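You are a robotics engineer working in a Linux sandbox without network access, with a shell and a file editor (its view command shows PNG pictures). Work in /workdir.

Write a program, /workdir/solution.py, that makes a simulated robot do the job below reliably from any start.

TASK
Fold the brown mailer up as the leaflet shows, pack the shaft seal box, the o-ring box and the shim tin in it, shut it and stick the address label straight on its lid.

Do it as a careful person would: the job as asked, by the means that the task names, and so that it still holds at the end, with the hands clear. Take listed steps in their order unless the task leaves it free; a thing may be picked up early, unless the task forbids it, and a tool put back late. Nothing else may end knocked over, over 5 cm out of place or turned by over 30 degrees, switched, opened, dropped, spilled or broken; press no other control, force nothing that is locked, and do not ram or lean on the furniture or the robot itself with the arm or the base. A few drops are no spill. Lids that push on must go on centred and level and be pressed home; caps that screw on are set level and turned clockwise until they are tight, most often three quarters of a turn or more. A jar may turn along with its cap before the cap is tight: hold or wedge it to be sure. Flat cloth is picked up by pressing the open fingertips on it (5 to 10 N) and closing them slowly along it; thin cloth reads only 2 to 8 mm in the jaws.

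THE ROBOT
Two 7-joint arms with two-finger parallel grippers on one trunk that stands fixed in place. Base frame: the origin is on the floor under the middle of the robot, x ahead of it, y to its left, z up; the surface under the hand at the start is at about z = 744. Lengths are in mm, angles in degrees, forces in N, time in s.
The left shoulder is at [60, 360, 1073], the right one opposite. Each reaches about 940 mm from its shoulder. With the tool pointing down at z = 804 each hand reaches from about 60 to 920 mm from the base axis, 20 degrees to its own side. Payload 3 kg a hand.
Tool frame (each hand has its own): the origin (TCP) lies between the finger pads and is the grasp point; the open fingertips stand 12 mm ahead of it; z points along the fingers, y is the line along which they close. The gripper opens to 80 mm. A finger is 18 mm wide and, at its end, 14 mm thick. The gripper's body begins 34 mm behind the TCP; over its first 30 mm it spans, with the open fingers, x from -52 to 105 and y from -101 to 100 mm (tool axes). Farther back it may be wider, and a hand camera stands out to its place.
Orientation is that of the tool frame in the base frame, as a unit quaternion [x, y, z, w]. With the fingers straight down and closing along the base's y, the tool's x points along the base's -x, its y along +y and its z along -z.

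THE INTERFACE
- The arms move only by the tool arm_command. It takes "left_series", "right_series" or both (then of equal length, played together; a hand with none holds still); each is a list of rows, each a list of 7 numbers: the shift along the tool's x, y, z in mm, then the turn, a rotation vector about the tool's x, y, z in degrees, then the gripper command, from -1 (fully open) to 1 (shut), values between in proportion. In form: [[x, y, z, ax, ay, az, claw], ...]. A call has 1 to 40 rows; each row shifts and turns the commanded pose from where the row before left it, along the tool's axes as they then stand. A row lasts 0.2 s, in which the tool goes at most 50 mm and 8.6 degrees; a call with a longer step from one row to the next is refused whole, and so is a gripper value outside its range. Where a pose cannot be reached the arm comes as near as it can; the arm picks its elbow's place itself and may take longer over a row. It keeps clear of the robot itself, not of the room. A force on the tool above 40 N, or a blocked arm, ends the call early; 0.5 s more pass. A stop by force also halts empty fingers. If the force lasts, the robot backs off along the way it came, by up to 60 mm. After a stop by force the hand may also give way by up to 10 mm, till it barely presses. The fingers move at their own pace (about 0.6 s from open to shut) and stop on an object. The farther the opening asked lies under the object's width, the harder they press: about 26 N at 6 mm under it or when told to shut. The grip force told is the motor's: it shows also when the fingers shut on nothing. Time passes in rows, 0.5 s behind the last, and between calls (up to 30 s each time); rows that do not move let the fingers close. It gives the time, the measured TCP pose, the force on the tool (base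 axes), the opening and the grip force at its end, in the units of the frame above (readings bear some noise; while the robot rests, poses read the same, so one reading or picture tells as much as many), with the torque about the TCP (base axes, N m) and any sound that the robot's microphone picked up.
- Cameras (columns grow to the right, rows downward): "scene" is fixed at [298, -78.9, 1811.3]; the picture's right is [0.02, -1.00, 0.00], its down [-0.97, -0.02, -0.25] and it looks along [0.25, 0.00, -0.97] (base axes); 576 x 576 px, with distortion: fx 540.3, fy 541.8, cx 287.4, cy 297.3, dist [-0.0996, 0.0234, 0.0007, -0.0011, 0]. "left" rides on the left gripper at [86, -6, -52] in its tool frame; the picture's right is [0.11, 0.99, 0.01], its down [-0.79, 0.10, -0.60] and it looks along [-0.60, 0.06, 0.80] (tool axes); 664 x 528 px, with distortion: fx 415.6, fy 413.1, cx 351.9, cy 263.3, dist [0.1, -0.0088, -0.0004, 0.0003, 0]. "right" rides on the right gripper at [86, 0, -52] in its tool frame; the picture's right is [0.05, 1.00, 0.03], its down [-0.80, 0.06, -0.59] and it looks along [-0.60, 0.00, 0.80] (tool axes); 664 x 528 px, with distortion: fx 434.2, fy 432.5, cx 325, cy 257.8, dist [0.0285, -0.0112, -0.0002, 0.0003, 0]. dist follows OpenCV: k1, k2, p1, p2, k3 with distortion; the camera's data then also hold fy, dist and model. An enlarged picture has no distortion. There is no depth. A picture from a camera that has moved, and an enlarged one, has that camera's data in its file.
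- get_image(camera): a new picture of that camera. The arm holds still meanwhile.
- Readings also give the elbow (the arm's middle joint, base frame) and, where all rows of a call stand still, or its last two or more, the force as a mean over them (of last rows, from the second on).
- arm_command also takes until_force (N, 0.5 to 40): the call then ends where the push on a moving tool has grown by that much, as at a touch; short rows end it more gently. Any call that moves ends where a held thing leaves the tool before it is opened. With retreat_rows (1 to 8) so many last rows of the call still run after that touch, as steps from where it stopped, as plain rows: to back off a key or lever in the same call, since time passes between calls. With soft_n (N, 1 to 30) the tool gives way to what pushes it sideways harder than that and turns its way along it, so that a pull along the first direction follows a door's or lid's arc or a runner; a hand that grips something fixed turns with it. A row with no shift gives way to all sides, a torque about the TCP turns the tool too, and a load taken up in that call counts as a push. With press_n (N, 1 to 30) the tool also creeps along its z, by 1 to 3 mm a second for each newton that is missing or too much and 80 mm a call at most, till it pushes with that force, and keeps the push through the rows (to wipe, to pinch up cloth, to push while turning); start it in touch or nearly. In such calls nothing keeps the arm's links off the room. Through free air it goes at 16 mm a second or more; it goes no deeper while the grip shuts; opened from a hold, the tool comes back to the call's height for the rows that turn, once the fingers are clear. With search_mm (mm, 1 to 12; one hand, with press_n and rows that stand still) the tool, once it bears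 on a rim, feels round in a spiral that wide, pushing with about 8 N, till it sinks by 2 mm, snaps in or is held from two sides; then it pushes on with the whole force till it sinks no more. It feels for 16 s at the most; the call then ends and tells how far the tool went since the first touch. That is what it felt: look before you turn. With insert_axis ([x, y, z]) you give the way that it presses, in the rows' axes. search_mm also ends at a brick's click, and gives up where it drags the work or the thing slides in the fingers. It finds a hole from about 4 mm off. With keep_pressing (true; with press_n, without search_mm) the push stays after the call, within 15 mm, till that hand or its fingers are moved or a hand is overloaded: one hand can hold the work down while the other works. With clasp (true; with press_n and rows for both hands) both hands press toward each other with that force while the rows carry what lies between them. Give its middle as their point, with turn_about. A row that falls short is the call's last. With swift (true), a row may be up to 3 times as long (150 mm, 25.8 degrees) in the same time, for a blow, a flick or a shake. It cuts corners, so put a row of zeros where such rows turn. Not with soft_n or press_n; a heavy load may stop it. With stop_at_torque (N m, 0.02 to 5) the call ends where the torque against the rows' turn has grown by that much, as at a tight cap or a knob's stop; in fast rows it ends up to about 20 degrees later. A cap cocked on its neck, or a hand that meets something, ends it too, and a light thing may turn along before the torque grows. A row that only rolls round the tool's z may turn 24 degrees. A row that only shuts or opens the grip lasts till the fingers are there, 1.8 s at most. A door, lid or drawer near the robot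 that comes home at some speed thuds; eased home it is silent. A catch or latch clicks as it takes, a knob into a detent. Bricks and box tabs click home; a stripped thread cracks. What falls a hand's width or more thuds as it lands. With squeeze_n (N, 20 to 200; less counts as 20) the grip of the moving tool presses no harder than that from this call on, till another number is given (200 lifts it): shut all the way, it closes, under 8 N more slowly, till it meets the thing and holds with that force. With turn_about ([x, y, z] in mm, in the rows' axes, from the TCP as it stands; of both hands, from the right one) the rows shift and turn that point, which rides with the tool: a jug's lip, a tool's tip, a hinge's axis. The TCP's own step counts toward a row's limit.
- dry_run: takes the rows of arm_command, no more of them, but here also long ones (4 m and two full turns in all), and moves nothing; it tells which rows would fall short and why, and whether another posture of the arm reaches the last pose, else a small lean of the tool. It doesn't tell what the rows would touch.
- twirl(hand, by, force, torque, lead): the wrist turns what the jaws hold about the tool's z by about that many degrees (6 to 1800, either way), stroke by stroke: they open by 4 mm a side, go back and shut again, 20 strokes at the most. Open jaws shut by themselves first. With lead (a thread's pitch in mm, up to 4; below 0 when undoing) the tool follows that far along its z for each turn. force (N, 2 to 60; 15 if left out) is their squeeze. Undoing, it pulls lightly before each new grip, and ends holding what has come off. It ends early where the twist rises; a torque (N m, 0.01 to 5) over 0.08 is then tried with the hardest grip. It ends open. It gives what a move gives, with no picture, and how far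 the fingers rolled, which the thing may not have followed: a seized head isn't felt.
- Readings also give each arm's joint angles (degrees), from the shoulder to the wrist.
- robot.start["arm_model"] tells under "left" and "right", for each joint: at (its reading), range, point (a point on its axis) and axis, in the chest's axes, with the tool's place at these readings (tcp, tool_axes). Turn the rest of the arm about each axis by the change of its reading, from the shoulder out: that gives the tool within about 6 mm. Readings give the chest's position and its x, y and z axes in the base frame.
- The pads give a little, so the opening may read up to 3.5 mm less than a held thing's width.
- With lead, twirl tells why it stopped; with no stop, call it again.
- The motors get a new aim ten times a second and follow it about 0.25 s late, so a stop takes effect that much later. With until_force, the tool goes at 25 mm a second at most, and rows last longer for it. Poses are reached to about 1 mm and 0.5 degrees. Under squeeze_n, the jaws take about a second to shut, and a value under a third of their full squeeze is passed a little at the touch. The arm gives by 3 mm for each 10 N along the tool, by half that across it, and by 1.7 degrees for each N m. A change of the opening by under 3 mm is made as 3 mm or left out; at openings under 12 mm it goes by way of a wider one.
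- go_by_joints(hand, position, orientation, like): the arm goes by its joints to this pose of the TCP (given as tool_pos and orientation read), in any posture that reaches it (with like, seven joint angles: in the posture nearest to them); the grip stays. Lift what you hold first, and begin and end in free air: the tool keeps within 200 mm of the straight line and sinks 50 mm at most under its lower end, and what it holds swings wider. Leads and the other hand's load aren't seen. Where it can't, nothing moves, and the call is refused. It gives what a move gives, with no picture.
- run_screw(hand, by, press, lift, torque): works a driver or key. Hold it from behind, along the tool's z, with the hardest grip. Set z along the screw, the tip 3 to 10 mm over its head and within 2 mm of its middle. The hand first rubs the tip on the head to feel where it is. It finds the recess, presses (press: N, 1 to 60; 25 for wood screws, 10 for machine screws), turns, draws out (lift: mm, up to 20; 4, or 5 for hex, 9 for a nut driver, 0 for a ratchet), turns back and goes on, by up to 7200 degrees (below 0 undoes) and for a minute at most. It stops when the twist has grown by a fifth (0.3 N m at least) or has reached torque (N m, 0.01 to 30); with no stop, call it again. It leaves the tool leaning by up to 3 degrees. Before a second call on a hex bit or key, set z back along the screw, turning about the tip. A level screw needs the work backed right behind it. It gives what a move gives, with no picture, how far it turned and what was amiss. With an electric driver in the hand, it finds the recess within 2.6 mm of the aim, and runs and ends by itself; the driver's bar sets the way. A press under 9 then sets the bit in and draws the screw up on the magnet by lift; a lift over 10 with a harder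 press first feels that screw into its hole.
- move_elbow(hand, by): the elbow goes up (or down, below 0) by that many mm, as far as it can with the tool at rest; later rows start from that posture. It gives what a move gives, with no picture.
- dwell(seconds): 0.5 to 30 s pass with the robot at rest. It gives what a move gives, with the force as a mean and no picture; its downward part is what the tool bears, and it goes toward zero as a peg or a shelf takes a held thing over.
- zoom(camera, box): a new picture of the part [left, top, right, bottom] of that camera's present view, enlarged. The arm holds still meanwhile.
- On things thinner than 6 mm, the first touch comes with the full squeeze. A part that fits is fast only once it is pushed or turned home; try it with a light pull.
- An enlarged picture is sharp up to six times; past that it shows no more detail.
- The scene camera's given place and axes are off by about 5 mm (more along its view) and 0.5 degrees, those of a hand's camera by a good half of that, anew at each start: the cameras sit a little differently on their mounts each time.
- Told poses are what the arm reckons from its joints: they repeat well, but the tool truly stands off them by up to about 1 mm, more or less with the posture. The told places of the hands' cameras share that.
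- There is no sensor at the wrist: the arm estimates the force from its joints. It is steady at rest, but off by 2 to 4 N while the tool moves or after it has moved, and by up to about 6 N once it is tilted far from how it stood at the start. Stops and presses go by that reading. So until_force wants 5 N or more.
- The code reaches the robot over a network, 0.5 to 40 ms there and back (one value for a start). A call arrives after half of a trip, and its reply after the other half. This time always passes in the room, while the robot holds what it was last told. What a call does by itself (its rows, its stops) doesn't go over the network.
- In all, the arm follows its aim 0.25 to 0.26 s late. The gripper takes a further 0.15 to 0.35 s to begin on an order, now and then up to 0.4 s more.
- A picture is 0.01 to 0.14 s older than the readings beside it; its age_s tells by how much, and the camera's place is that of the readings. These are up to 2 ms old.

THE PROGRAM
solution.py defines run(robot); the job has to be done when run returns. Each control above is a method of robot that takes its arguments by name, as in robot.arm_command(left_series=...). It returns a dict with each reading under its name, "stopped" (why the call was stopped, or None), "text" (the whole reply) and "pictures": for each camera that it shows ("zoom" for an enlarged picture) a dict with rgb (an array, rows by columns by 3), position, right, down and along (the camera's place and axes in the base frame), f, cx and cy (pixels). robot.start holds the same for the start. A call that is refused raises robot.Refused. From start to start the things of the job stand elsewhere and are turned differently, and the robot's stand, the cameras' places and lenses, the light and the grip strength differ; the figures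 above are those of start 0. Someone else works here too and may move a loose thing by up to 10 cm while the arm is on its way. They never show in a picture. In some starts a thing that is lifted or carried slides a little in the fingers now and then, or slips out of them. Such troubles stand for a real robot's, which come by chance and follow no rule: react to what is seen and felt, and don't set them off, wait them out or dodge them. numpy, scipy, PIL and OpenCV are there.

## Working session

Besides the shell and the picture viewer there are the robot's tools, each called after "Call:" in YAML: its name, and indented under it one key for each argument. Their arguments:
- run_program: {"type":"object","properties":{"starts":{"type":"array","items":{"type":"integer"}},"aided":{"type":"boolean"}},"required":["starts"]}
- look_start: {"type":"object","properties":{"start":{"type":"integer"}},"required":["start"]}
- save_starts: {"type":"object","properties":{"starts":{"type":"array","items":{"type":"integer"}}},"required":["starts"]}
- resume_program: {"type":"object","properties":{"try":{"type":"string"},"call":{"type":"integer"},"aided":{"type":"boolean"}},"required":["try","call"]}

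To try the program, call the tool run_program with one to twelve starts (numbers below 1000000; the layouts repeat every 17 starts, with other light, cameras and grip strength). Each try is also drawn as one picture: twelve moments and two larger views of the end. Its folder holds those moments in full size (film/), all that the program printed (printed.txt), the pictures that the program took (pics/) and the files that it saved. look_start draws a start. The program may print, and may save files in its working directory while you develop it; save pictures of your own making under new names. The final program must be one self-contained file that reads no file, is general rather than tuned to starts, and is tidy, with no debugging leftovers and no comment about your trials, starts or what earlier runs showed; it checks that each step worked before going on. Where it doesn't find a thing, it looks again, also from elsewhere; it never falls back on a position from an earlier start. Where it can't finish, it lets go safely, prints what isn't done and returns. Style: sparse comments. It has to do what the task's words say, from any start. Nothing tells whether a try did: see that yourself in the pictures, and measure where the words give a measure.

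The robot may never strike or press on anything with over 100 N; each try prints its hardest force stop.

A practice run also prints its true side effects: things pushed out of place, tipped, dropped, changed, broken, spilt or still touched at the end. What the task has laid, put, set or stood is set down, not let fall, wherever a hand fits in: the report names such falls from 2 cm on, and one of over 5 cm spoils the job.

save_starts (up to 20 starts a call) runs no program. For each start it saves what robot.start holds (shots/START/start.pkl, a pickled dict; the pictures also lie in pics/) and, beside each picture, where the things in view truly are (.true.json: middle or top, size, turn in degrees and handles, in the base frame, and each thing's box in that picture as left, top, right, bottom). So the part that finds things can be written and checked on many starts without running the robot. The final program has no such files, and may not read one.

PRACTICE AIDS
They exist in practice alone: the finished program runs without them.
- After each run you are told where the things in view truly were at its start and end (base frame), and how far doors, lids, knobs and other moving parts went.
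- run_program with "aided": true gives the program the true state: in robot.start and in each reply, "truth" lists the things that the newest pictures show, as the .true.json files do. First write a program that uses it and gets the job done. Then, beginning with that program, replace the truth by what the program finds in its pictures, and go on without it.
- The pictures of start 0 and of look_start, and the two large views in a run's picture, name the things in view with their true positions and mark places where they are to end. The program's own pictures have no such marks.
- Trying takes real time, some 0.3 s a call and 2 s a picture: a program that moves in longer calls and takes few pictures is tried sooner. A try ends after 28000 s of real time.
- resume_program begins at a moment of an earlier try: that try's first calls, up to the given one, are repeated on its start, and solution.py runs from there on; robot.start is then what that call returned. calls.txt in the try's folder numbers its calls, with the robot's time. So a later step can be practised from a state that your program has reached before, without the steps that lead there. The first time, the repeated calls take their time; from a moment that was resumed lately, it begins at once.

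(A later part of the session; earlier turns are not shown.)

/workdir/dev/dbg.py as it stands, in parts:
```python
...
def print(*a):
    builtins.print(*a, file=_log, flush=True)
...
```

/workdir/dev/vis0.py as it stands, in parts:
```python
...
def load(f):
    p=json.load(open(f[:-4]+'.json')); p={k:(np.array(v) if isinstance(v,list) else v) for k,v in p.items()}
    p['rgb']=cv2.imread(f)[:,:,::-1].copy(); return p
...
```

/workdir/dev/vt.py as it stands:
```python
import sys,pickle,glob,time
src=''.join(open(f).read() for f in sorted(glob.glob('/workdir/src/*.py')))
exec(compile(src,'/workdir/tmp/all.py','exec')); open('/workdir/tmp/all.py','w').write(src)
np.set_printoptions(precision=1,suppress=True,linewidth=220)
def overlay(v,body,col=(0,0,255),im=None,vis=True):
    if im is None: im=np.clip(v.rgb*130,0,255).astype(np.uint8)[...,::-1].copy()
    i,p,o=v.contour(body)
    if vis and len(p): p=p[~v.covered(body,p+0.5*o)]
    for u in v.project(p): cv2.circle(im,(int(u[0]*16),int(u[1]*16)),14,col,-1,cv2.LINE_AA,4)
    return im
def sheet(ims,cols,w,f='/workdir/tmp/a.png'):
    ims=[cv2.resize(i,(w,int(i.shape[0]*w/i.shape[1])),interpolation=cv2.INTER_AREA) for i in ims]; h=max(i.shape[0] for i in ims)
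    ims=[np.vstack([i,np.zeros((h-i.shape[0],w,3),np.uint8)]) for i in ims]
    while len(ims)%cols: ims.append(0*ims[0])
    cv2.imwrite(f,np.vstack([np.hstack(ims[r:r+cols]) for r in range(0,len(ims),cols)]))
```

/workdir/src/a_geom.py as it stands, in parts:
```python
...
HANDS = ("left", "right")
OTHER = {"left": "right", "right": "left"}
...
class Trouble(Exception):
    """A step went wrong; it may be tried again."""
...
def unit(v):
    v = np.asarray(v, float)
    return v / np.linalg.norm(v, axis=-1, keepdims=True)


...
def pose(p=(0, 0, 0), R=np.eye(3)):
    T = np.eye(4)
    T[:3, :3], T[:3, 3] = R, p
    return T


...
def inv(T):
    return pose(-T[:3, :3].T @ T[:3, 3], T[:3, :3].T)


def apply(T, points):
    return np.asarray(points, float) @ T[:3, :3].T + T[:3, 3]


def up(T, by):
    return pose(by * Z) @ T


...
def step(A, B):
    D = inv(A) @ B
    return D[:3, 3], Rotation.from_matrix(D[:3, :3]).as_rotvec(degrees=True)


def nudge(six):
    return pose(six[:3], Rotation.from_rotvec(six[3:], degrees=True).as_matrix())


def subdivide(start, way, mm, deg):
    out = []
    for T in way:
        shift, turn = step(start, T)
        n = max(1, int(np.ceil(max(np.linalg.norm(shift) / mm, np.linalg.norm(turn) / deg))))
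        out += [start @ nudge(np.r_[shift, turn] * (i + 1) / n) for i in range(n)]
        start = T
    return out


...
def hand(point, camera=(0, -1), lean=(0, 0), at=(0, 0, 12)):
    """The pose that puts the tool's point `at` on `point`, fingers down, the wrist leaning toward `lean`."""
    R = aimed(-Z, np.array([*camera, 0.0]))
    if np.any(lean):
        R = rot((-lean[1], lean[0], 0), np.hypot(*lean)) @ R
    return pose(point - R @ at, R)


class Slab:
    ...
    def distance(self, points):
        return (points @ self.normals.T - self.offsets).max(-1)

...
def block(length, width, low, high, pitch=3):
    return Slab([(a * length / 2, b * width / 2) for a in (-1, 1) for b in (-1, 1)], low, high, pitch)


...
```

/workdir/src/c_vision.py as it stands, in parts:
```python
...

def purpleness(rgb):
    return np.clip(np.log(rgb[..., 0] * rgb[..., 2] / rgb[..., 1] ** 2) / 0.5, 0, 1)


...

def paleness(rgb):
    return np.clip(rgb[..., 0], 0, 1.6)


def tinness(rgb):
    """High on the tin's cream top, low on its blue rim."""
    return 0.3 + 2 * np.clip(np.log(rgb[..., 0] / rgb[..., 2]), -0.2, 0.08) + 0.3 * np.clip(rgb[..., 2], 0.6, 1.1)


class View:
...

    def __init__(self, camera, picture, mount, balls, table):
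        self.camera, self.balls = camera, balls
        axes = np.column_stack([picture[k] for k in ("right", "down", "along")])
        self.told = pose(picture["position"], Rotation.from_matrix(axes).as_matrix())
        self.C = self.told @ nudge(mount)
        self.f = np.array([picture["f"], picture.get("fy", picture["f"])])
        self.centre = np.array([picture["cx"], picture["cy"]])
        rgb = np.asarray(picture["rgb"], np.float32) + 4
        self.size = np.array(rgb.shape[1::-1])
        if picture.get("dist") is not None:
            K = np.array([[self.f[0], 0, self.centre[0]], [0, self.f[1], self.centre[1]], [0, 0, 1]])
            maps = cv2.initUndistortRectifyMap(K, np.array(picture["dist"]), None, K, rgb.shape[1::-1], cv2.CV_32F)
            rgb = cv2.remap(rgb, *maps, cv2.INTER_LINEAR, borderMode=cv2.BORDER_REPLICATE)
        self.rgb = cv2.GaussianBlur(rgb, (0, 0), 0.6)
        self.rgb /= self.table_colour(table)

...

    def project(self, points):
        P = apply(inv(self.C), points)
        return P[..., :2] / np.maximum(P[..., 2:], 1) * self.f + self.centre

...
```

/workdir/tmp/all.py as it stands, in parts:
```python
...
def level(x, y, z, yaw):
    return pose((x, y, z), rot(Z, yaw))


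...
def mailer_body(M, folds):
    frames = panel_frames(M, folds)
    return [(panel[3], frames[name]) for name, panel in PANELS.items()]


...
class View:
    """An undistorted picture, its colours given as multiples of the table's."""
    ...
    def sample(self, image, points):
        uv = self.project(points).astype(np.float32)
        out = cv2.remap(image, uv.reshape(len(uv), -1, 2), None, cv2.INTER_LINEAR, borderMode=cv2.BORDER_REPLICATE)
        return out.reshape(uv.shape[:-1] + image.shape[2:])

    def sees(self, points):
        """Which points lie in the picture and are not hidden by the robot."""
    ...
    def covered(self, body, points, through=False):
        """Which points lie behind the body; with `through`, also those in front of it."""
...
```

View /workdir/tmp/a.png

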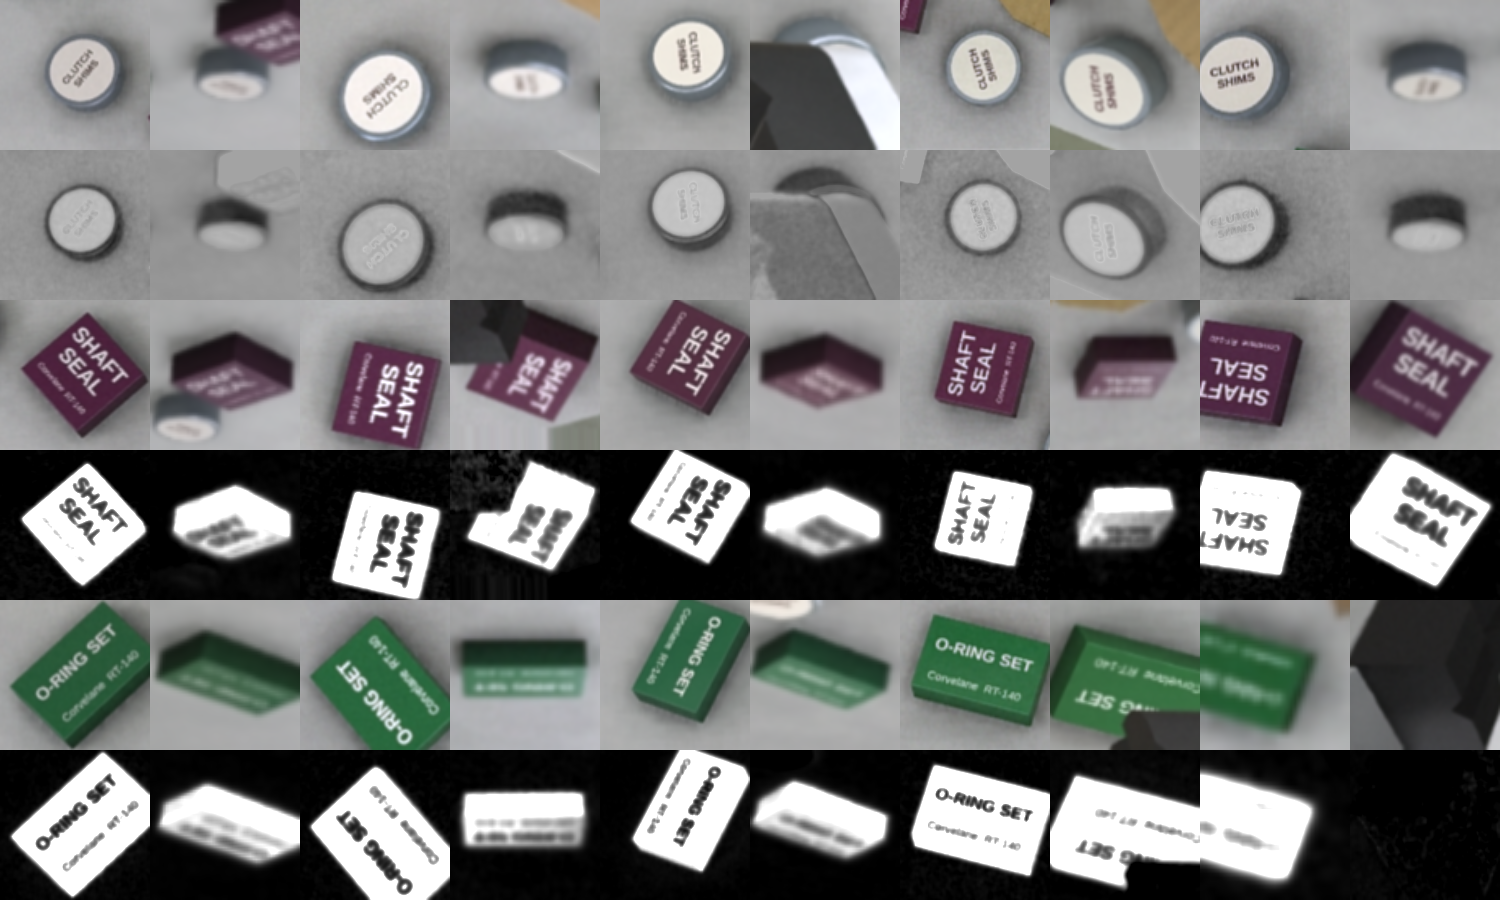

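```bash
cd /workdir && for n in 040 042 043 045 047 048 049 050 051 052 053 054 059; do echo "== $n"; awk '/^def run\(/{p=1} p' runs/${n}_start14/solution.py | cut -c1-260 | tail -n +3 | head -14; done
```

```text
== 040
    back_over(A)
    A.go('right',hand((450,-300,1050),(-1,-1)))
    for k in range(3):
        A.go('right',A.aim['right'],rest=39); tell(A,'wait')
== 042
    M=pose([490,70,A.z0],rot([0,0,1],-90)); w='right'
    A.aim['left']=up(M@wall_grip(-60),-4)
    T=A.aim[w]
    A.go(w,T,gap=0,rest=3); tell(A,'pinch',M)
    for d in (2,4,6,8):
        A.go(w,up(T,-d),rest=1); tell(A,'d%d'%d,M)
    A.go(w,T,rest=1); tell(A,'back',M)
    A.go(w,T,gap=40,rest=3); tell(A,'open',M)
    A.go(w,up(T,20),rest=3,mm=5); tell(A,'up',M)
    A.go(w,up(T,100),rest=3); tell(A,'up',M)
== 043
    M=pose([490,70,A.z0],rot([0,0,1],-90)); w='right'
    A.aim['left']=up(M@wall_grip(-60),-4)
    roll(A,1,M)
    A.go(w,up(A.aim[w],100),rest=3); tell(A,'up',M)
    leave_front(A,1,M,F=85)
    A.go(w,M@hand((20,-20,150),(-1,0)));
    p=robot.get_image(camera='right')
    A.go(w,M@hand((90,-60,160),(0,-1)));
    p=robot.get_image(camera='right')
== 045
    A.go('left',hand((420,400,950),(-1,0)))
    M=take_front(A,-1,F=90)
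    hold_front(A,-1,M,F=90,to=89)
    ear(A,-1,M,-1,89); ear(A,-1,M,1,88)
    side_up(A,-1,M)
    roll(A,-1,M)
    leave_front(A,-1,M,F=88,to=89)
== 047
    A.move(left=hand((500,330,980),(-1,0)),right=hand((470,-200,980),(0,-1))); relax(A,'left'); relax(A,'right')
    M=take_front(A,-1,F=90)
    G=pose([500,-60,A.z0],rot([0,0,1],-90))
    carry(A,-1,M,G); tell(A,'carried'); M=G
    hold_front(A,-1,M,F=90,to=89)
    ear(A,-1,M,-1,89); ear(A,-1,M,1,88); relax(A,'left'); tell(A,'rel',M)
    A.showq=0
    side_up(A,-1,M)
    roll(A,-1,M); Q(A)
    leave_front(A,-1,M,F=88,to=89)
== 048
    A.move(left=hand((500,330,980),(-1,0)),right=hand((470,-200,980),(0,-1))); relax(A,'left'); relax(A,'right')
    M=take_front(A,-1,F=90)
    G=pose([500,-60,A.z0],rot([0,0,1],-90))
    carry(A,-1,M,G); tell(A,'carried'); M=G
    hold_front(A,-1,M,F=90,to=90)
    lid_back(A,-1,M)
    ear(A,-1,M,-1,89); ear(A,-1,M,1,88); relax(A,'left'); tell(A,'rel',M)
    side_up(A,-1,M)
    roll(A,-1,M); Q(A)
== 049
    M=pose([500,-60,A.z0],rot([0,0,1],-90)); A.aim['right']=up(side(M,-1)(wall_grip(-60,90)),-4)
    side_up(A,-1,M,foot=-94,F=90)
    roll(A,-1,M); Q(A)
== 050
    M=pose([500,-60,A.z0],rot([0,0,1],-90)); A.aim['right']=up(side(M,-1)(wall_grip(-60,90)),-4)
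    roll(A,-1,M); Q(A)
== 051
    M=pose([500,-60,A.z0],rot([0,0,1],-90)); S=side(M,-1); A.aim['right']=up(S(wall_grip(-60,90)),-4); w='left'
    T=lambda gp,z=24,x=84.9:S(hand((x+gp/2,-20,z),(0,-1),(0,-4)))
    A.go(w,T(60,24,68),mm=4); tell(A,'x',M)
    A.go(w,T(60,24,80),mm=4,rest=1); tell(A,'x',M)
    for gp in (44,28):
        A.go(w,T(gp,x=80),gap=gp,rest=1); tell(A,'near',M)
    for k in range(4):
        A.go(w,T(10),gap=0,rest=4); tell(A,'pinch',M)
        g=A.r[w+'_grip_width']
        if g<10.5: break
        A.go(w,T(g+6,x=94.5-g+2),gap=g+6,rest=2); tell(A,'loose',M)
    A.go(w,T(12),gap=13,rest=3); tell(A,'loose',M)
    for z in (18,15):
        A.go(w,T(12,z),rest=1,mm=5); tell(A,'z%d'%z,M)
== 052
    M=pose([500,-60,A.z0],rot([0,0,1],-90)); A.aim['right']=up(side(M,-1)(wall_grip(-60,90)),-4)
    roll(A,-1,M); Q(A)
    bend_tuck(A,-1,M)
== 053
    M=pose([500,-60,A.z0],rot([0,0,1],-90)); A.aim['right']=up(side(M,-1)(wall_grip(-60,90)),-4)
    bend_tuck(A,-1,M,first=False)
    a=angle(A,'lid')
    wing(A,-1,M,a)
    leave_front(A,-1,M,F=89,to=90)
    global TH
    A.go('left',hand((350,450,1000),(-1,0))); TH=things(A.r); print(list(TH))
    pack(A)
    M=take_side(A,1); Q(A)
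    A.go('right',up(A.aim['right'],60))
    wing(A,1,M,angle(A,'lid'))
== 054
    M=flat(A); G=pose([500,50,A.z0],rot([0,0,1],-90)); A.aim['left']=up(M@side_grip(),-4)
    A.go('left',M@side_grip()); carry(A,1,M,G); M=G; A.go('left',up(M@side_grip(),-4)); tell(A,'carried',M); Q(A)
    A.go('right',up(A.aim['right'],60))
    wing(A,1,M,-71)
    raise_lid(A,1,M,-73)
== 059
    M=pose([500,49,A.z0],rot([0,0,1],-90))
    shut(A,1,M)
```

```bash
cd /workdir && wc -l src/* && awk '/^def run\(/{p=1} p' runs/041_start14/solution.py | cut -c1-200 | tail -n +3 | head -12; cut -c1-200 runs/041_start14/log.txt | head -30
```

```text
  200 src/a_geom.py
  197 src/c_vision.py
  397 total
    A.go('right',A.aim['right'],gap=80)
    M=take_front(A,1,F=74)
    G=pose([490,70,A.z0],rot([0,0,1],-90))
    carry(A,1,M,G); tell(A,'carried'); M=G
    hold_front(A,1,M,F=74)
    ear(A,1,M,-1,87); ear(A,1,M,1,88)
    side_up(A,1,M)
    roll(A,1,M)
carried t170 M[489 70 746] y-90 t0 | l[420.7 128.2 781. ] f[-2 0 0] g3 r[449.3 -298.9 1050.7] f[0 2 -2] g80 | F=74 B=87 lid=9 eLB=-12
held t172 M[490 69 746] y-90 t0 | l[-57.6 -60.6 36.3] f[-3 -3 14] g3 r[368.9 -40.9 305.1] f[0 -1 0] g80 | F=87 B=86 lid=9 eLB=-12
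off t183 M[490 70 746] y-90 t0 | l[-57.9 -60.8 36.1] f[-1 -4 16] g3 r[207.3 -23.9 114.1] f[-2 0 0] g80 | F=87 B=86 eRF=84 eLB=-12 wR=1
off t198 M[490 70 746] y-90 t0 | l[-57.7 -60.5 36.1] f[-2 -2 14] g3 r[206.5 27.4 109.5] f[-1 -1 -1] g80 | F=87 B=80 eLB=-12 eRB=83 wR=1
lifted t200 M[489 70 760] y-90 t6 | l[-61. -61.4 50.2] f[0 -2 0] g3 r[208.6 -10.2 126.9] f[0 -1 -1] g80 | F=83 B=80 Lo=2 Lt=1 eRF=84 eLB=-12 wR=1
under t202 M[489 70 760] y-90 t6 | l[-61.3 -61.5 50. ] f[-2 -2 0] g3 r[180.3 -8.7 27.8] f[0 -1 0] g80 | F=83 B=80 Lo=2 Lt=1 eRF=84 eLB=-12 eRB=83
down t204 M[491 70 746] y-90 t0 | l[-58.2 -60.5 35.9] f[-4 -1 9] g3 r[180.6 -8.8 27.9] f[0 -1 0] g80 | F=87 B=80 Lo=1 Lt=1 Ro=7 Rt=4 Ri=3 eRF=84 eRB=83 wR=1
a30 t205 M[490 70 746] y-90 t0 | l[-58.2 -60.5 35.9] f[-3 -2 10] g3 r[158.6 -9.7 75. ] f[1 -1 0] g80 | F=87 B=80 Lo=1 Lt=1 Ro=23 Rt=12 Ri=11 eRF=84 eRB=83 wR=1
a60 t207 M[491 70 746] y-90 t0 | l[-58.2 -60.4 35.9] f[-2 -1 9] g3 r[112.3 -10.6 111.2] f[0 -1 -1] g80 | F=87 B=80 Lo=1 Lt=1 Ro=54 Rt=9 Ri=8 eRF=85 eRB=83 wR=1
a90 t208 M[491 70 746] y-90 t0 | l[-58.2 -60.4 35.9] f[-2 -2 9] g3 r[55.4 -9.5 120.8] f[0 -1 1] g80 | F=87 lid=9 Lo=1 Lt=1 Ro=86 Rt=6 Ri=6 eRF=89 eRB=89 wR=1 B~81
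a100 t210 M[491 70 746] y-90 t0 | l[-58.2 -60.4 35.9] f[-3 -2 9] g3 r[36.7 -10. 119.2] f[1 -2 0] g80 | F=87 lid=9 tuck=1 Lo=1 Ro=90 Rt=13 Ri=12 eRF=90 eRB=90 wR=1 B~81
   q [-18  25  36 149 -49   7 -26] [ 45  18  -1 135  14   9  30]
off t215 M[491 69 746] y-90 t0 | l[-57.9 -60.3 35.8] f[-3 -2 9] g3 r[145.2 -11. 159.2] f[-1 0 -1] g80 | F=87 B=80 Lo=1 Lt=1 Ro=48 Rt=1 Ri=1 eRF=84 eLB=-12 wR=1
behind t217 M[491 69 746] y-90 t0 | l[-57.8 -60.3 35.8] f[-2 -2 10] g3 r[245.3 -8.3 59.5] f[0 -1 0] g80 | F=87 B=80 Lo=1 Lt=1 Li=1 Ro=48 Rt=1 Ri=1 eRF=84 eLB=-12
up t219 M[491 70 746] y-90 t0 | l[-58.2 -60.3 35.8] f[-2 -1 10] g3 r[148.9 -7.1 104.5] f[-1 -1 0] g80 | F=87 B=80 Lo=1 Lt=1 Ro=87 Rt=4 Ri=4 eRF=89 eRB=89 wR=1
p45 t221 M[491 70 746] y-90 t0 | l[-58.3 -60.1 35.8] f[-3 -1 9] g3 r[112.5 -7.3 97.6] f[2 0 0] g79 | F=87 B=80 Lo=1 Lt=1 Ro=90 Rt=31 Ri=12 eRF=90 eRB=90 wR=1
p90 t222 M[491 70 746] y-90 t0 | l[-58.3 -60.2 35.8] f[-3 -1 9] g3 r[91.8 -7.9 68.2] f[-2 -1 2] g80 | F=87 B=81 Lo=1 Lt=1 Ro=90 Rt=63 Ri=25 eRF=90 eRB=93 wR=1
p120 t224 M[491 70 746] y-90 t0 | l[-58.3 -60.2 35.8] f[-4 -1 9] g3 r[95.8 -7.8 50.6] f[-1 1 2] g80 | F=87 B=81 Lo=1 Lt=1 Ro=89 Rt=74 Ri=46 eRF=89 eRB=92 wR=1
p150 t225 M[491 70 746] y-90 t0 | l[-58.3 -60.2 35.8] f[-3 -2 9] g3 r[106.9 -8.7 33.8] f[-2 -2 3] g80 | F=87 B=82 Lo=1 Lt=1 Ro=88 Rt=75 Ri=76 eRF=89 eRB=89 wR=1
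p165 t226 M[491 70 746] y-90 t0 | l[-58.2 -60.2 35.8] f[-3 -2 9] g3 r[115.1 -8.4 28.2] f[-4 1 3] g80 | F=87 B=82 Lo=1 Lt=1 Ro=89 Rt=75 Ri=90 eRF=89 eRB=89 wR=1
p180 t227 M[491 68 746] y-90 t0 | l[-56.4 -60.3 35.9] f[2 -1 8] g3 r[122.2 -8.6 26. ] f[-8 -1 5] g80 | F=87 B=82 Lo=1 Lt=1 Ro=89 Rt=74 Ri=98 eRF=89 eRB=89 wR=1
near t232 M[490 68 746] y-90 t0 | l[-56.7 -60.9 35.9] f[0 -2 9] g3 r[92.5 -8.1 25.4] f[1 -4 6] g12 | F=87 B=83 Lo=1 Lt=1 Ro=90 Rt=76 Ri=103 eRF=90 eRB=91 wR=1
pinch t234 M[490 68 746] y-90 t0 | l[-56.6 -60.9 35.9] f[1 -2 8] g3 r[91.8 -8.3 25.4] f[2 -2 8] g9 | F=87 B=84 Lo=1 Lt=1 Ro=90 Rt=78 Ri=102 eRF=90 eRB=90 wR=1
open t236 M[490 69 746] y-90 t0 | l[-57. -60.9 35.9] f[2 -3 8] g3 r[92. -8.5 25.5] f[0 -1 0] g40 | F=87 B=84 Lo=1 Lt=1 Ro=90 Rt=77 Ri=102 eRF=90 eRB=90 wR=1
```

```bash
cd /workdir && cat > tmp/t3.py <<'E'
exec(open('/workdir/dev/vt.py').read())
View.table_colour=lambda s,p:1
for i in (0,2,3,4,5,6,7,8):
    o=pickle.load(open(f'runs/066_start{i}/out.pkl','rb')); m=o['truth']['brown mailer']; b=mailer_body(level(*m['centre'],m['yaw']),{})
    P=np.array([(x,y,m['centre'][2]) for x in range(400,750,15) for y in range(-250,500,15)]); s=''
    for k in (0,1,2,4,5,6,7,8,9,10,11):
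        c,p,r=o['pics'][k]; v=View(c,p,np.zeros(6),np.zeros((0,4)),None); Q=P[v.sees(P)&~v.covered(b,P,True)]; col=np.median(v.sample(v.rgb,Q),0)
        s+=('| ' if k in(4,8) else '')+'%3d %+.2f %+.2f  '%(col[1],np.log(col[0]/col[2]),np.log(col[0]/col[1]))
    print(s)
E
python3 tmp/t3.py
```

```text
182 -0.00 -0.05  175 +0.01 -0.05  175 -0.00 -0.05  | 161 +0.07 -0.07  196 +0.06 -0.08  164 +0.07 -0.06  161 +0.07 -0.07  | 169 -0.00 -0.03  200 -0.01 -0.03  199 -0.00 -0.03  169 -0.00 -0.03  
183 +0.06 -0.06  187 +0.06 -0.06  181 +0.06 -0.06  | 123 +0.03 -0.04  132 +0.02 -0.05  128 +0.03 -0.04  128 +0.03 -0.05  | 148 +0.10 +0.01  147 +0.10 +0.01  120 +0.10 +0.01  139 +0.10 +0.01  
113 +0.15 +0.03  105 +0.16 +0.03  103 +0.15 +0.03  | 100 +0.16 -0.02  107 +0.16 -0.02  100 +0.17 -0.03  101 +0.17 -0.01  | 107 +0.12 -0.04  119 +0.11 -0.04  113 +0.12 -0.04  104 +0.12 -0.04  
165 -0.02 -0.06  160 -0.02 -0.06  153 -0.02 -0.06  | 149 +0.05 +0.01  162 +0.05 +0.02  165 +0.04 +0.01  177 +0.04 +0.01  | 152 +0.01 -0.06  163 -0.00 -0.07  160 +0.00 -0.07  157 +0.01 -0.06  
171 +0.11 -0.03  163 +0.12 -0.03  167 +0.12 -0.03  | 128 +0.08 +0.04  152 +0.07 +0.04  142 +0.13 +0.08  151 +0.09 +0.06  | 149 +0.13 +0.05  165 +0.12 +0.05  152 +0.13 +0.06  157 +0.13 +0.05  
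134 -0.01 -0.11  127 +0.00 -0.10  122 -0.00 -0.11  | 109 +0.08 -0.05  124 +0.05 -0.05  102 +0.12 -0.04  118 +0.06 -0.05  | 110 +0.05 +0.00  117 +0.03 -0.01  101 +0.03 -0.01  113 +0.04 -0.01  
144 +0.16 +0.05  142 +0.17 +0.05  139 +0.16 +0.04  | 129 +0.32 +0.14  142 +0.31 +0.14  131 +0.34 +0.15  128 +0.32 +0.15  | 162 +0.10 +0.01  165 +0.10 +0.01  144 +0.11 +0.01  151 +0.10 +0.00  
153 +0.16 +0.01  145 +0.16 +0.00  144 +0.17 +0.00  | 150 +0.02 -0.06  143 +0.03 -0.06  140 +0.02 -0.07  154 +0.02 -0.06  | 127 +0.06 -0.02  151 +0.04 -0.03  138 +0.05 -0.03  133 +0.04 -0.03  
```

```bash
cd /workdir && cat > src/b_arms.py <<'E'


# ---------------------------------------------------------------- the arms

HAND_BALLS = np.array([(0, y, -56, 22) for y in np.linspace(-81, 81, 7)]
                      + [(0, y, -76, 29) for y in np.linspace(-72, 72, 5)]
                      + [(97, -5, -62, 22), (97, 5, -62, 22), (60, 0, -84, 14), (-38, 0, -64, 21), (0, 0, -135, 48)])
FINGER_BALLS = np.array([(0, s * y, z, r) for s in (1, -1) for y, z, r in ((8, 3, 9), (10, -10, 11), (12, -25, 13))])


def hand_balls(tools, gap):
    balls = np.vstack([FINGER_BALLS + np.sign(FINGER_BALLS) * [0, gap / 2, 0, 0], HAND_BALLS])
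    centres = balls[:, :3] @ tools[:, :3, :3].transpose(0, 2, 1) + tools[:, None, :3, 3]
    return np.dstack([centres, np.tile(balls[:, 3], (len(tools), 1))])


def clearance(balls, body):
    """For each set of balls (x, y, z, radius), its distance from a list of placed slabs."""
    least = np.full(len(balls), 999.0)
    for slab, T in body:
        least = np.minimum(least, (slab.distance(apply(inv(T), balls[..., :3])) - balls[..., 3]).min(1))
    return least


def apart(a, b):
    squares = ((a[..., :3] ** 2).sum(-1)[:, :, None] + (b[..., :3] ** 2).sum(-1)[:, None]
               - 2 * a[..., :3] @ b[..., :3].transpose(0, 2, 1))
    return (np.sqrt(squares.clip(0)) - a[:, :, None, 3] - b[:, None, :, 3]).min((1, 2))


class Chain:
    """One arm's kinematics, for many postures at once."""

    EASY = np.array([0, 15, 25, 130, -20, 40, 0.0])
    PULL = np.array([0.5, 0.2, 0.5, 0.1, 0.6, 0.1, 0.05])

    def __init__(self, start, name):
        model = start["arm_model"][name]
        chest = pose(start["chest position"], Rotation.from_matrix(np.transpose(start["chest axes"])).as_matrix())
        self.zero = np.array(model["at"])
        self.low, self.high = np.transpose(model["range"])
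        self.points, self.axes = apply(chest, model["point"]), unit(model["axis"]) @ chest[:3, :3].T
        self.tool = chest @ pose(model["tcp"], Rotation.from_matrix(np.transpose(model["tool_axes"])).as_matrix())

    def forward(self, q):
        turns = Rotation.from_rotvec(((q - self.zero)[..., None] * self.axes).reshape(-1, 3), degrees=True)
        turns = turns.as_matrix().reshape(-1, 7, 3, 3)
        T, points, axes = np.tile(np.eye(4), (len(q), 1, 1)), [], []
        for j in range(7):
            points.append(T[:, :3, :3] @ self.points[j] + T[:, :3, 3])
            axes.append(T[:, :3, :3] @ self.axes[j])
            T[:, :3, :3] = T[:, :3, :3] @ turns[:, j]
            T[:, :3, 3] = points[j] - T[:, :3, :3] @ self.points[j]
        return T @ self.tool, np.stack(points, 1), np.stack(axes, 1)

    def solve(self, goals, q=None, rounds=45):
        """Joint angles for the poses, and by how much they miss. Many rounds also ease the posture."""
        goals = np.asarray(goals)
        q = np.tile(self.EASY if q is None else q, (len(goals), 1))
        for left in range(rounds, 0, -1):
            T, points, axes = self.forward(q)
            twist = Rotation.from_matrix(goals[:, :3, :3] @ T[:, :3, :3].transpose(0, 2, 1)).as_rotvec()
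            error = np.c_[(goals[:, :3, 3] - T[:, :3, 3]) / 300, twist][..., None]
            Jt = np.dstack([np.cross(axes, T[:, None, :3, 3] - points) / 300, axes])
            J = Jt.transpose(0, 2, 1)
            ease = self.PULL * (self.EASY - q) + 4 * (q.clip(self.low + 15, self.high - 15) - q)
            ease = np.radians(ease)[..., None] * 0.2 * (left > 6)
            change = np.degrees(ease + Jt @ np.linalg.solve(J @ Jt + 1e-3 * np.eye(6), error - J @ ease))[..., 0]
            q = (q + change * 20 / np.abs(change).max(1, keepdims=True).clip(20)).clip(self.low, self.high)
        return q, 300 * np.linalg.norm(error, axis=(1, 2))

    def follow(self, q, path):
        angles, misses = [], []
        for T in path:
            (q,), (miss,) = self.solve([T], q, 3)
            angles.append(q)
            misses.append(miss)
        return np.array(angles), np.array(misses)

    def slack(self, q):
        return np.minimum(q - self.low, self.high - q).min(-1)

    def balls(self, q, gap, tools=None):
        T, P, A = self.forward(q)
        T = T if tools is None else np.asarray(tools)
        z = T[:, :3, 2]
        forearm = A[:, 4] * np.sign((A[:, 4] * (P[:, 4] - P[:, 3])).sum(1, keepdims=True))
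        links = ((P[:, 0] - 250 * Z, P[:, 0], 70, 4), (P[:, 1], P[:, 2], 66, 5), (P[:, 3], P[:, 3], 68, 1),
                 (P[:, 4] - 384 * forearm, P[:, 4], 60, 8), (P[:, 4] - 30 * A[:, 5], P[:, 4] + 30 * A[:, 5], 60, 2),
                 (T[:, :3, 3] - 242 * z, T[:, :3, 3] - 162 * z, 50, 3))
        arm = [np.dstack([np.linspace(a, b, n, axis=1), np.full((len(q), n), r)]) for a, b, r, n in links]
        return np.concatenate([hand_balls(T, gap)] + arm, 1)


class Arms:
    """Moves the hands along poses, clear of each other and of the hard things in `fixtures`."""

    def __init__(self, robot):
        self.robot, self.reading = robot, robot.start
        self.chain = {h: Chain(robot.start, h) for h in HANDS}
        self.aim = {h: self.at(h) for h in HANDS}
        self.gap = {h: min(self.width(h), 80) for h in HANDS}
        self.fixtures = {"stand": (block(330, 1000, -60, 0, 50), pose(self.chain["left"].points[0] * Z - 333 * Z))}
        self.table = 760
        self.heard = ""

    def at(self, h):
        return pose(self.reading[h + "_tool_pos"], Rotation.from_quat(self.reading[h + "_orientation"]).as_matrix())

    def joints(self, h):
        return np.array(self.reading[h + "_joint angles"], float)

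    def width(self, h):
        return self.reading[h + "_grip_width"]

    def balls(self, h):
        return self.chain[h].balls(self.joints(h)[None], self.width(h), [self.at(h)])

    def sweep(self, paths):
        """Each arm's balls along the paths, and the room left at each step."""
        balls = {h: self.balls(h) for h in HANDS}
        for h, path in paths.items():
            balls[h] = self.chain[h].balls(self.chain[h].follow(self.joints(h), path)[0], self.gap[h], path)
        room = apart(*balls.values())
        for h in paths:
            room = np.minimum(room, clearance(balls[h], self.fixtures.values()))
        return balls, room

    def split(self, ways, mm, deg):
        """Cuts ways of equal length into rows, the hands keeping time."""
        paths = {h: [self.aim[h]] for h in ways}
        count = len(next(iter(ways.values())))
        for i, (far, wide) in enumerate(zip(np.broadcast_to(mm, count), np.broadcast_to(deg, count))):
            steps = {h: np.concatenate(step(paths[h][-1], ways[h][i])) for h in ways}
            n = int(1 + max(max(np.linalg.norm(d[:3]) / far, np.linalg.norm(d[3:]) / wide) for d in steps.values()))
            for h, path in paths.items():
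                path += [path[-1] @ nudge(steps[h] * (k + 1) / n) for k in range(n)]
        return {h: path[1:] for h, path in paths.items()}

    def move(self, ways, mm=45, deg=8, gap=None, rest=0, **options):
        if gap is not None:
            self.gap.update({h: float(np.clip(gap, 0, 80)) for h in ways})
        paths = self.split(ways, mm, deg)
        balls, room = self.sweep({h: [self.aim[h]] + path for h, path in paths.items()})
        if room.min() < min(-12, room[0] - 4):
            raise Trouble("an arm has no room to move")
        low = np.min([(balls[h][..., 2] - balls[h][..., 3]).min(1) for h in paths], 0) - self.table
        tight = (np.minimum(room[1:], room[:-1]) < 35) | (low[1:] < 12)
        paths = self.split(paths, np.where(tight, 16, 49), np.where(tight, 4.1, 8.5))
        paths = {h: path + path[-1:] * rest for h, path in paths.items()}
        while any(paths.values()):
            batch = {h: path[:40] for h, path in paths.items()}
            done = self.play(batch, options)
            paths = {h: path[done:] for h, path in paths.items()}

    def play(self, paths, options):
        """Sends one call and tells how many of its rows are done."""
        series = {}
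        for h, path in paths.items():
            series[h + "_series"] = [np.r_[np.concatenate(step(A, B)), 1 - self.gap[h] / 40].tolist()
                                     for A, B in zip([self.aim[h]] + path, path)]
        self.note(self.robot.arm_command(**series, **options))
        stopped = self.reading["stopped"] or ""
        for h, path in paths.items():
            if not stopped:
                self.aim[h] = self.at(h) if h + " hand out of reach" in self.reading["text"] else path[-1]
        h, path = next(iter(paths.items()))
        if "left the tool" in stopped:
            return 1 + int(np.argmin([np.abs(np.concatenate(step(self.aim[h], T))).sum() for T in path]))
        if stopped:
            raise Trouble("the arm was stopped: " + stopped)
        if any(np.abs(np.concatenate(step(self.aim[h], path[-1]))).max() > 5 for h, path in paths.items()):
            raise Trouble("a pose was out of reach")
        return len(path)

    def note(self, reading):
        self.reading = reading
        self.heard += reading.get("heard") or ""
        if reading["stopped"]:
            self.aim = {h: self.at(h) for h in HANDS}

    def go(self, h, way=None, **how):
        way = self.aim[h] if way is None else way
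        self.move({h: np.reshape(way, (-1, 4, 4))}, **how)

    def choose(self, h, ways, gap, body):
        """The first way that is in reach and clear of the body, else the least bad."""
        faults = []
        for way in ways:
            path = [self.aim[h]] + self.split({h: way}, 25, 8)[h]
            q, miss = self.chain[h].follow(self.joints(h), path)
            balls = self.chain[h].balls(q, gap, path)
            room = np.minimum(apart(balls, self.balls(OTHER[h])), clearance(balls, [*self.fixtures.values(), *body]))
            count = 4 * np.arange(len(room))
            wanted = np.minimum(25, np.minimum(room[0] + count, room[-1] + count[::-1]) - 5)
            faults.append(max((wanted - room).max(), miss.max() - 5))
            if faults[-1] <= 0:
                break
        return ways[int(np.argmin(faults))]

    def relax(self, h, body):
        """Brings the arm into an easy posture without moving the hand."""
        T, now = self.aim[h], self.joints(h)
        (easy,), (miss,) = self.chain[h].solve([T])
        if miss > 2 or np.abs(easy - now).max() < 18:
            return
        balls = self.chain[h].balls(np.linspace(now, easy, 15), self.gap[h])
        room = np.minimum(apart(balls, self.balls(OTHER[h])), clearance(balls, [*self.fixtures.values(), *body]))
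        if room.min() < 20 or (balls[..., 2] - balls[..., 3]).min() < self.table + 25:
            return
        try:
            self.note(self.robot.go_by_joints(hand=h, position=T[:3, 3].tolist(), like=easy.tolist(),
                                              orientation=Rotation.from_matrix(T[:3, :3]).as_quat().tolist()))
        except self.robot.Refused:
            return
        if self.reading["stopped"]:
            raise Trouble("the arm was stopped: " + self.reading["stopped"])

    def strain(self, tools, gaps):
        """How awkward each set of hand poses is (0 is easy, 20 is hardly possible), and the arms' balls."""
        cost, balls = 0, {}
        for h, poses in tools.items():
            q, miss = self.chain[h].solve(poses, rounds=30)
            balls[h] = self.chain[h].balls(q, gaps[h], poses)
            cost += ((16 - self.chain[h].slack(q)).clip(0) / 4) ** 2 + 10 * (miss - 1).clip(0, 10)
            cost += ((30 - clearance(balls[h], self.fixtures.values())).clip(0) / 6) ** 2
        if len(balls) > 1:
            cost += ((20 - apart(*balls.values())).clip(0) / 6) ** 2
        return cost, np.concatenate(list(balls.values()), 1)
E
python3 - <<'E'
import re
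s=open('/workdir/src/a_geom.py').read()
a=s.index('def subdivide'); b=s.index('def arc')
s=s[:a]+s[b:]
s=s.replace('''def up(T, by):
    return pose(by * Z) @ T
''','''def shift(T, x=0, y=0, z=0):
    return pose((x, y, z)) @ T


def up(T, by):
    return shift(T, z=by)
''')
open('/workdir/src/a_geom.py','w').write(s)
s=open('/workdir/src/c_vision.py').read()
a=s.index('def purpleness'); b=s.index('def paleness')
s=s[:a]+'''def without_print(image):
    return cv2.morphologyEx(np.clip(image, 0, 1), cv2.MORPH_CLOSE, np.ones((13, 13)))


def purpleness(rgb):
    red, green, blue = np.log(rgb + 0.04).transpose(2, 0, 1)
    return without_print(np.minimum(red + blue - 2 * green, 2 * (red - green)) / 0.55 - 0.1)


def greenness(rgb):
    red, green, blue = np.log(rgb + 0.04).transpose(2, 0, 1)
    return without_print(np.minimum(green - red, 2 * (green - blue)) / 0.5 - 0.1)


'''+s[b:]
s=s.replace("return 0.3 + 2 * np.clip(np.log(rgb[..., 0] / rgb[..., 2]), -0.2, 0.08) + 0.3 * np.clip(rgb[..., 2], 0.6, 1.1)",
 "return 3 * np.clip(np.log(rgb[..., 0] / rgb[..., 2]), -0.2, 0.08) + 0.55 * np.clip(rgb[..., 2], 0.6, 1.1)")
s=s.replace("def __init__(self, camera, picture, mount, balls, table):","def __init__(self, camera, picture, mount, balls):")
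a=s.index("        self.rgb /= self.table_colour"); b=s.index("    def project")
s=s[:a]+'''
    def usual_colour(self, points):
        seen = points[self.sees(points)]
        return np.median(self.sample(self.rgb, seen) if len(seen) > 30 else self.rgb.reshape(-1, 3), 0)

'''+s[b:]
open('/workdir/src/c_vision.py','w').write(s)
E
```

```text
(no output)
```

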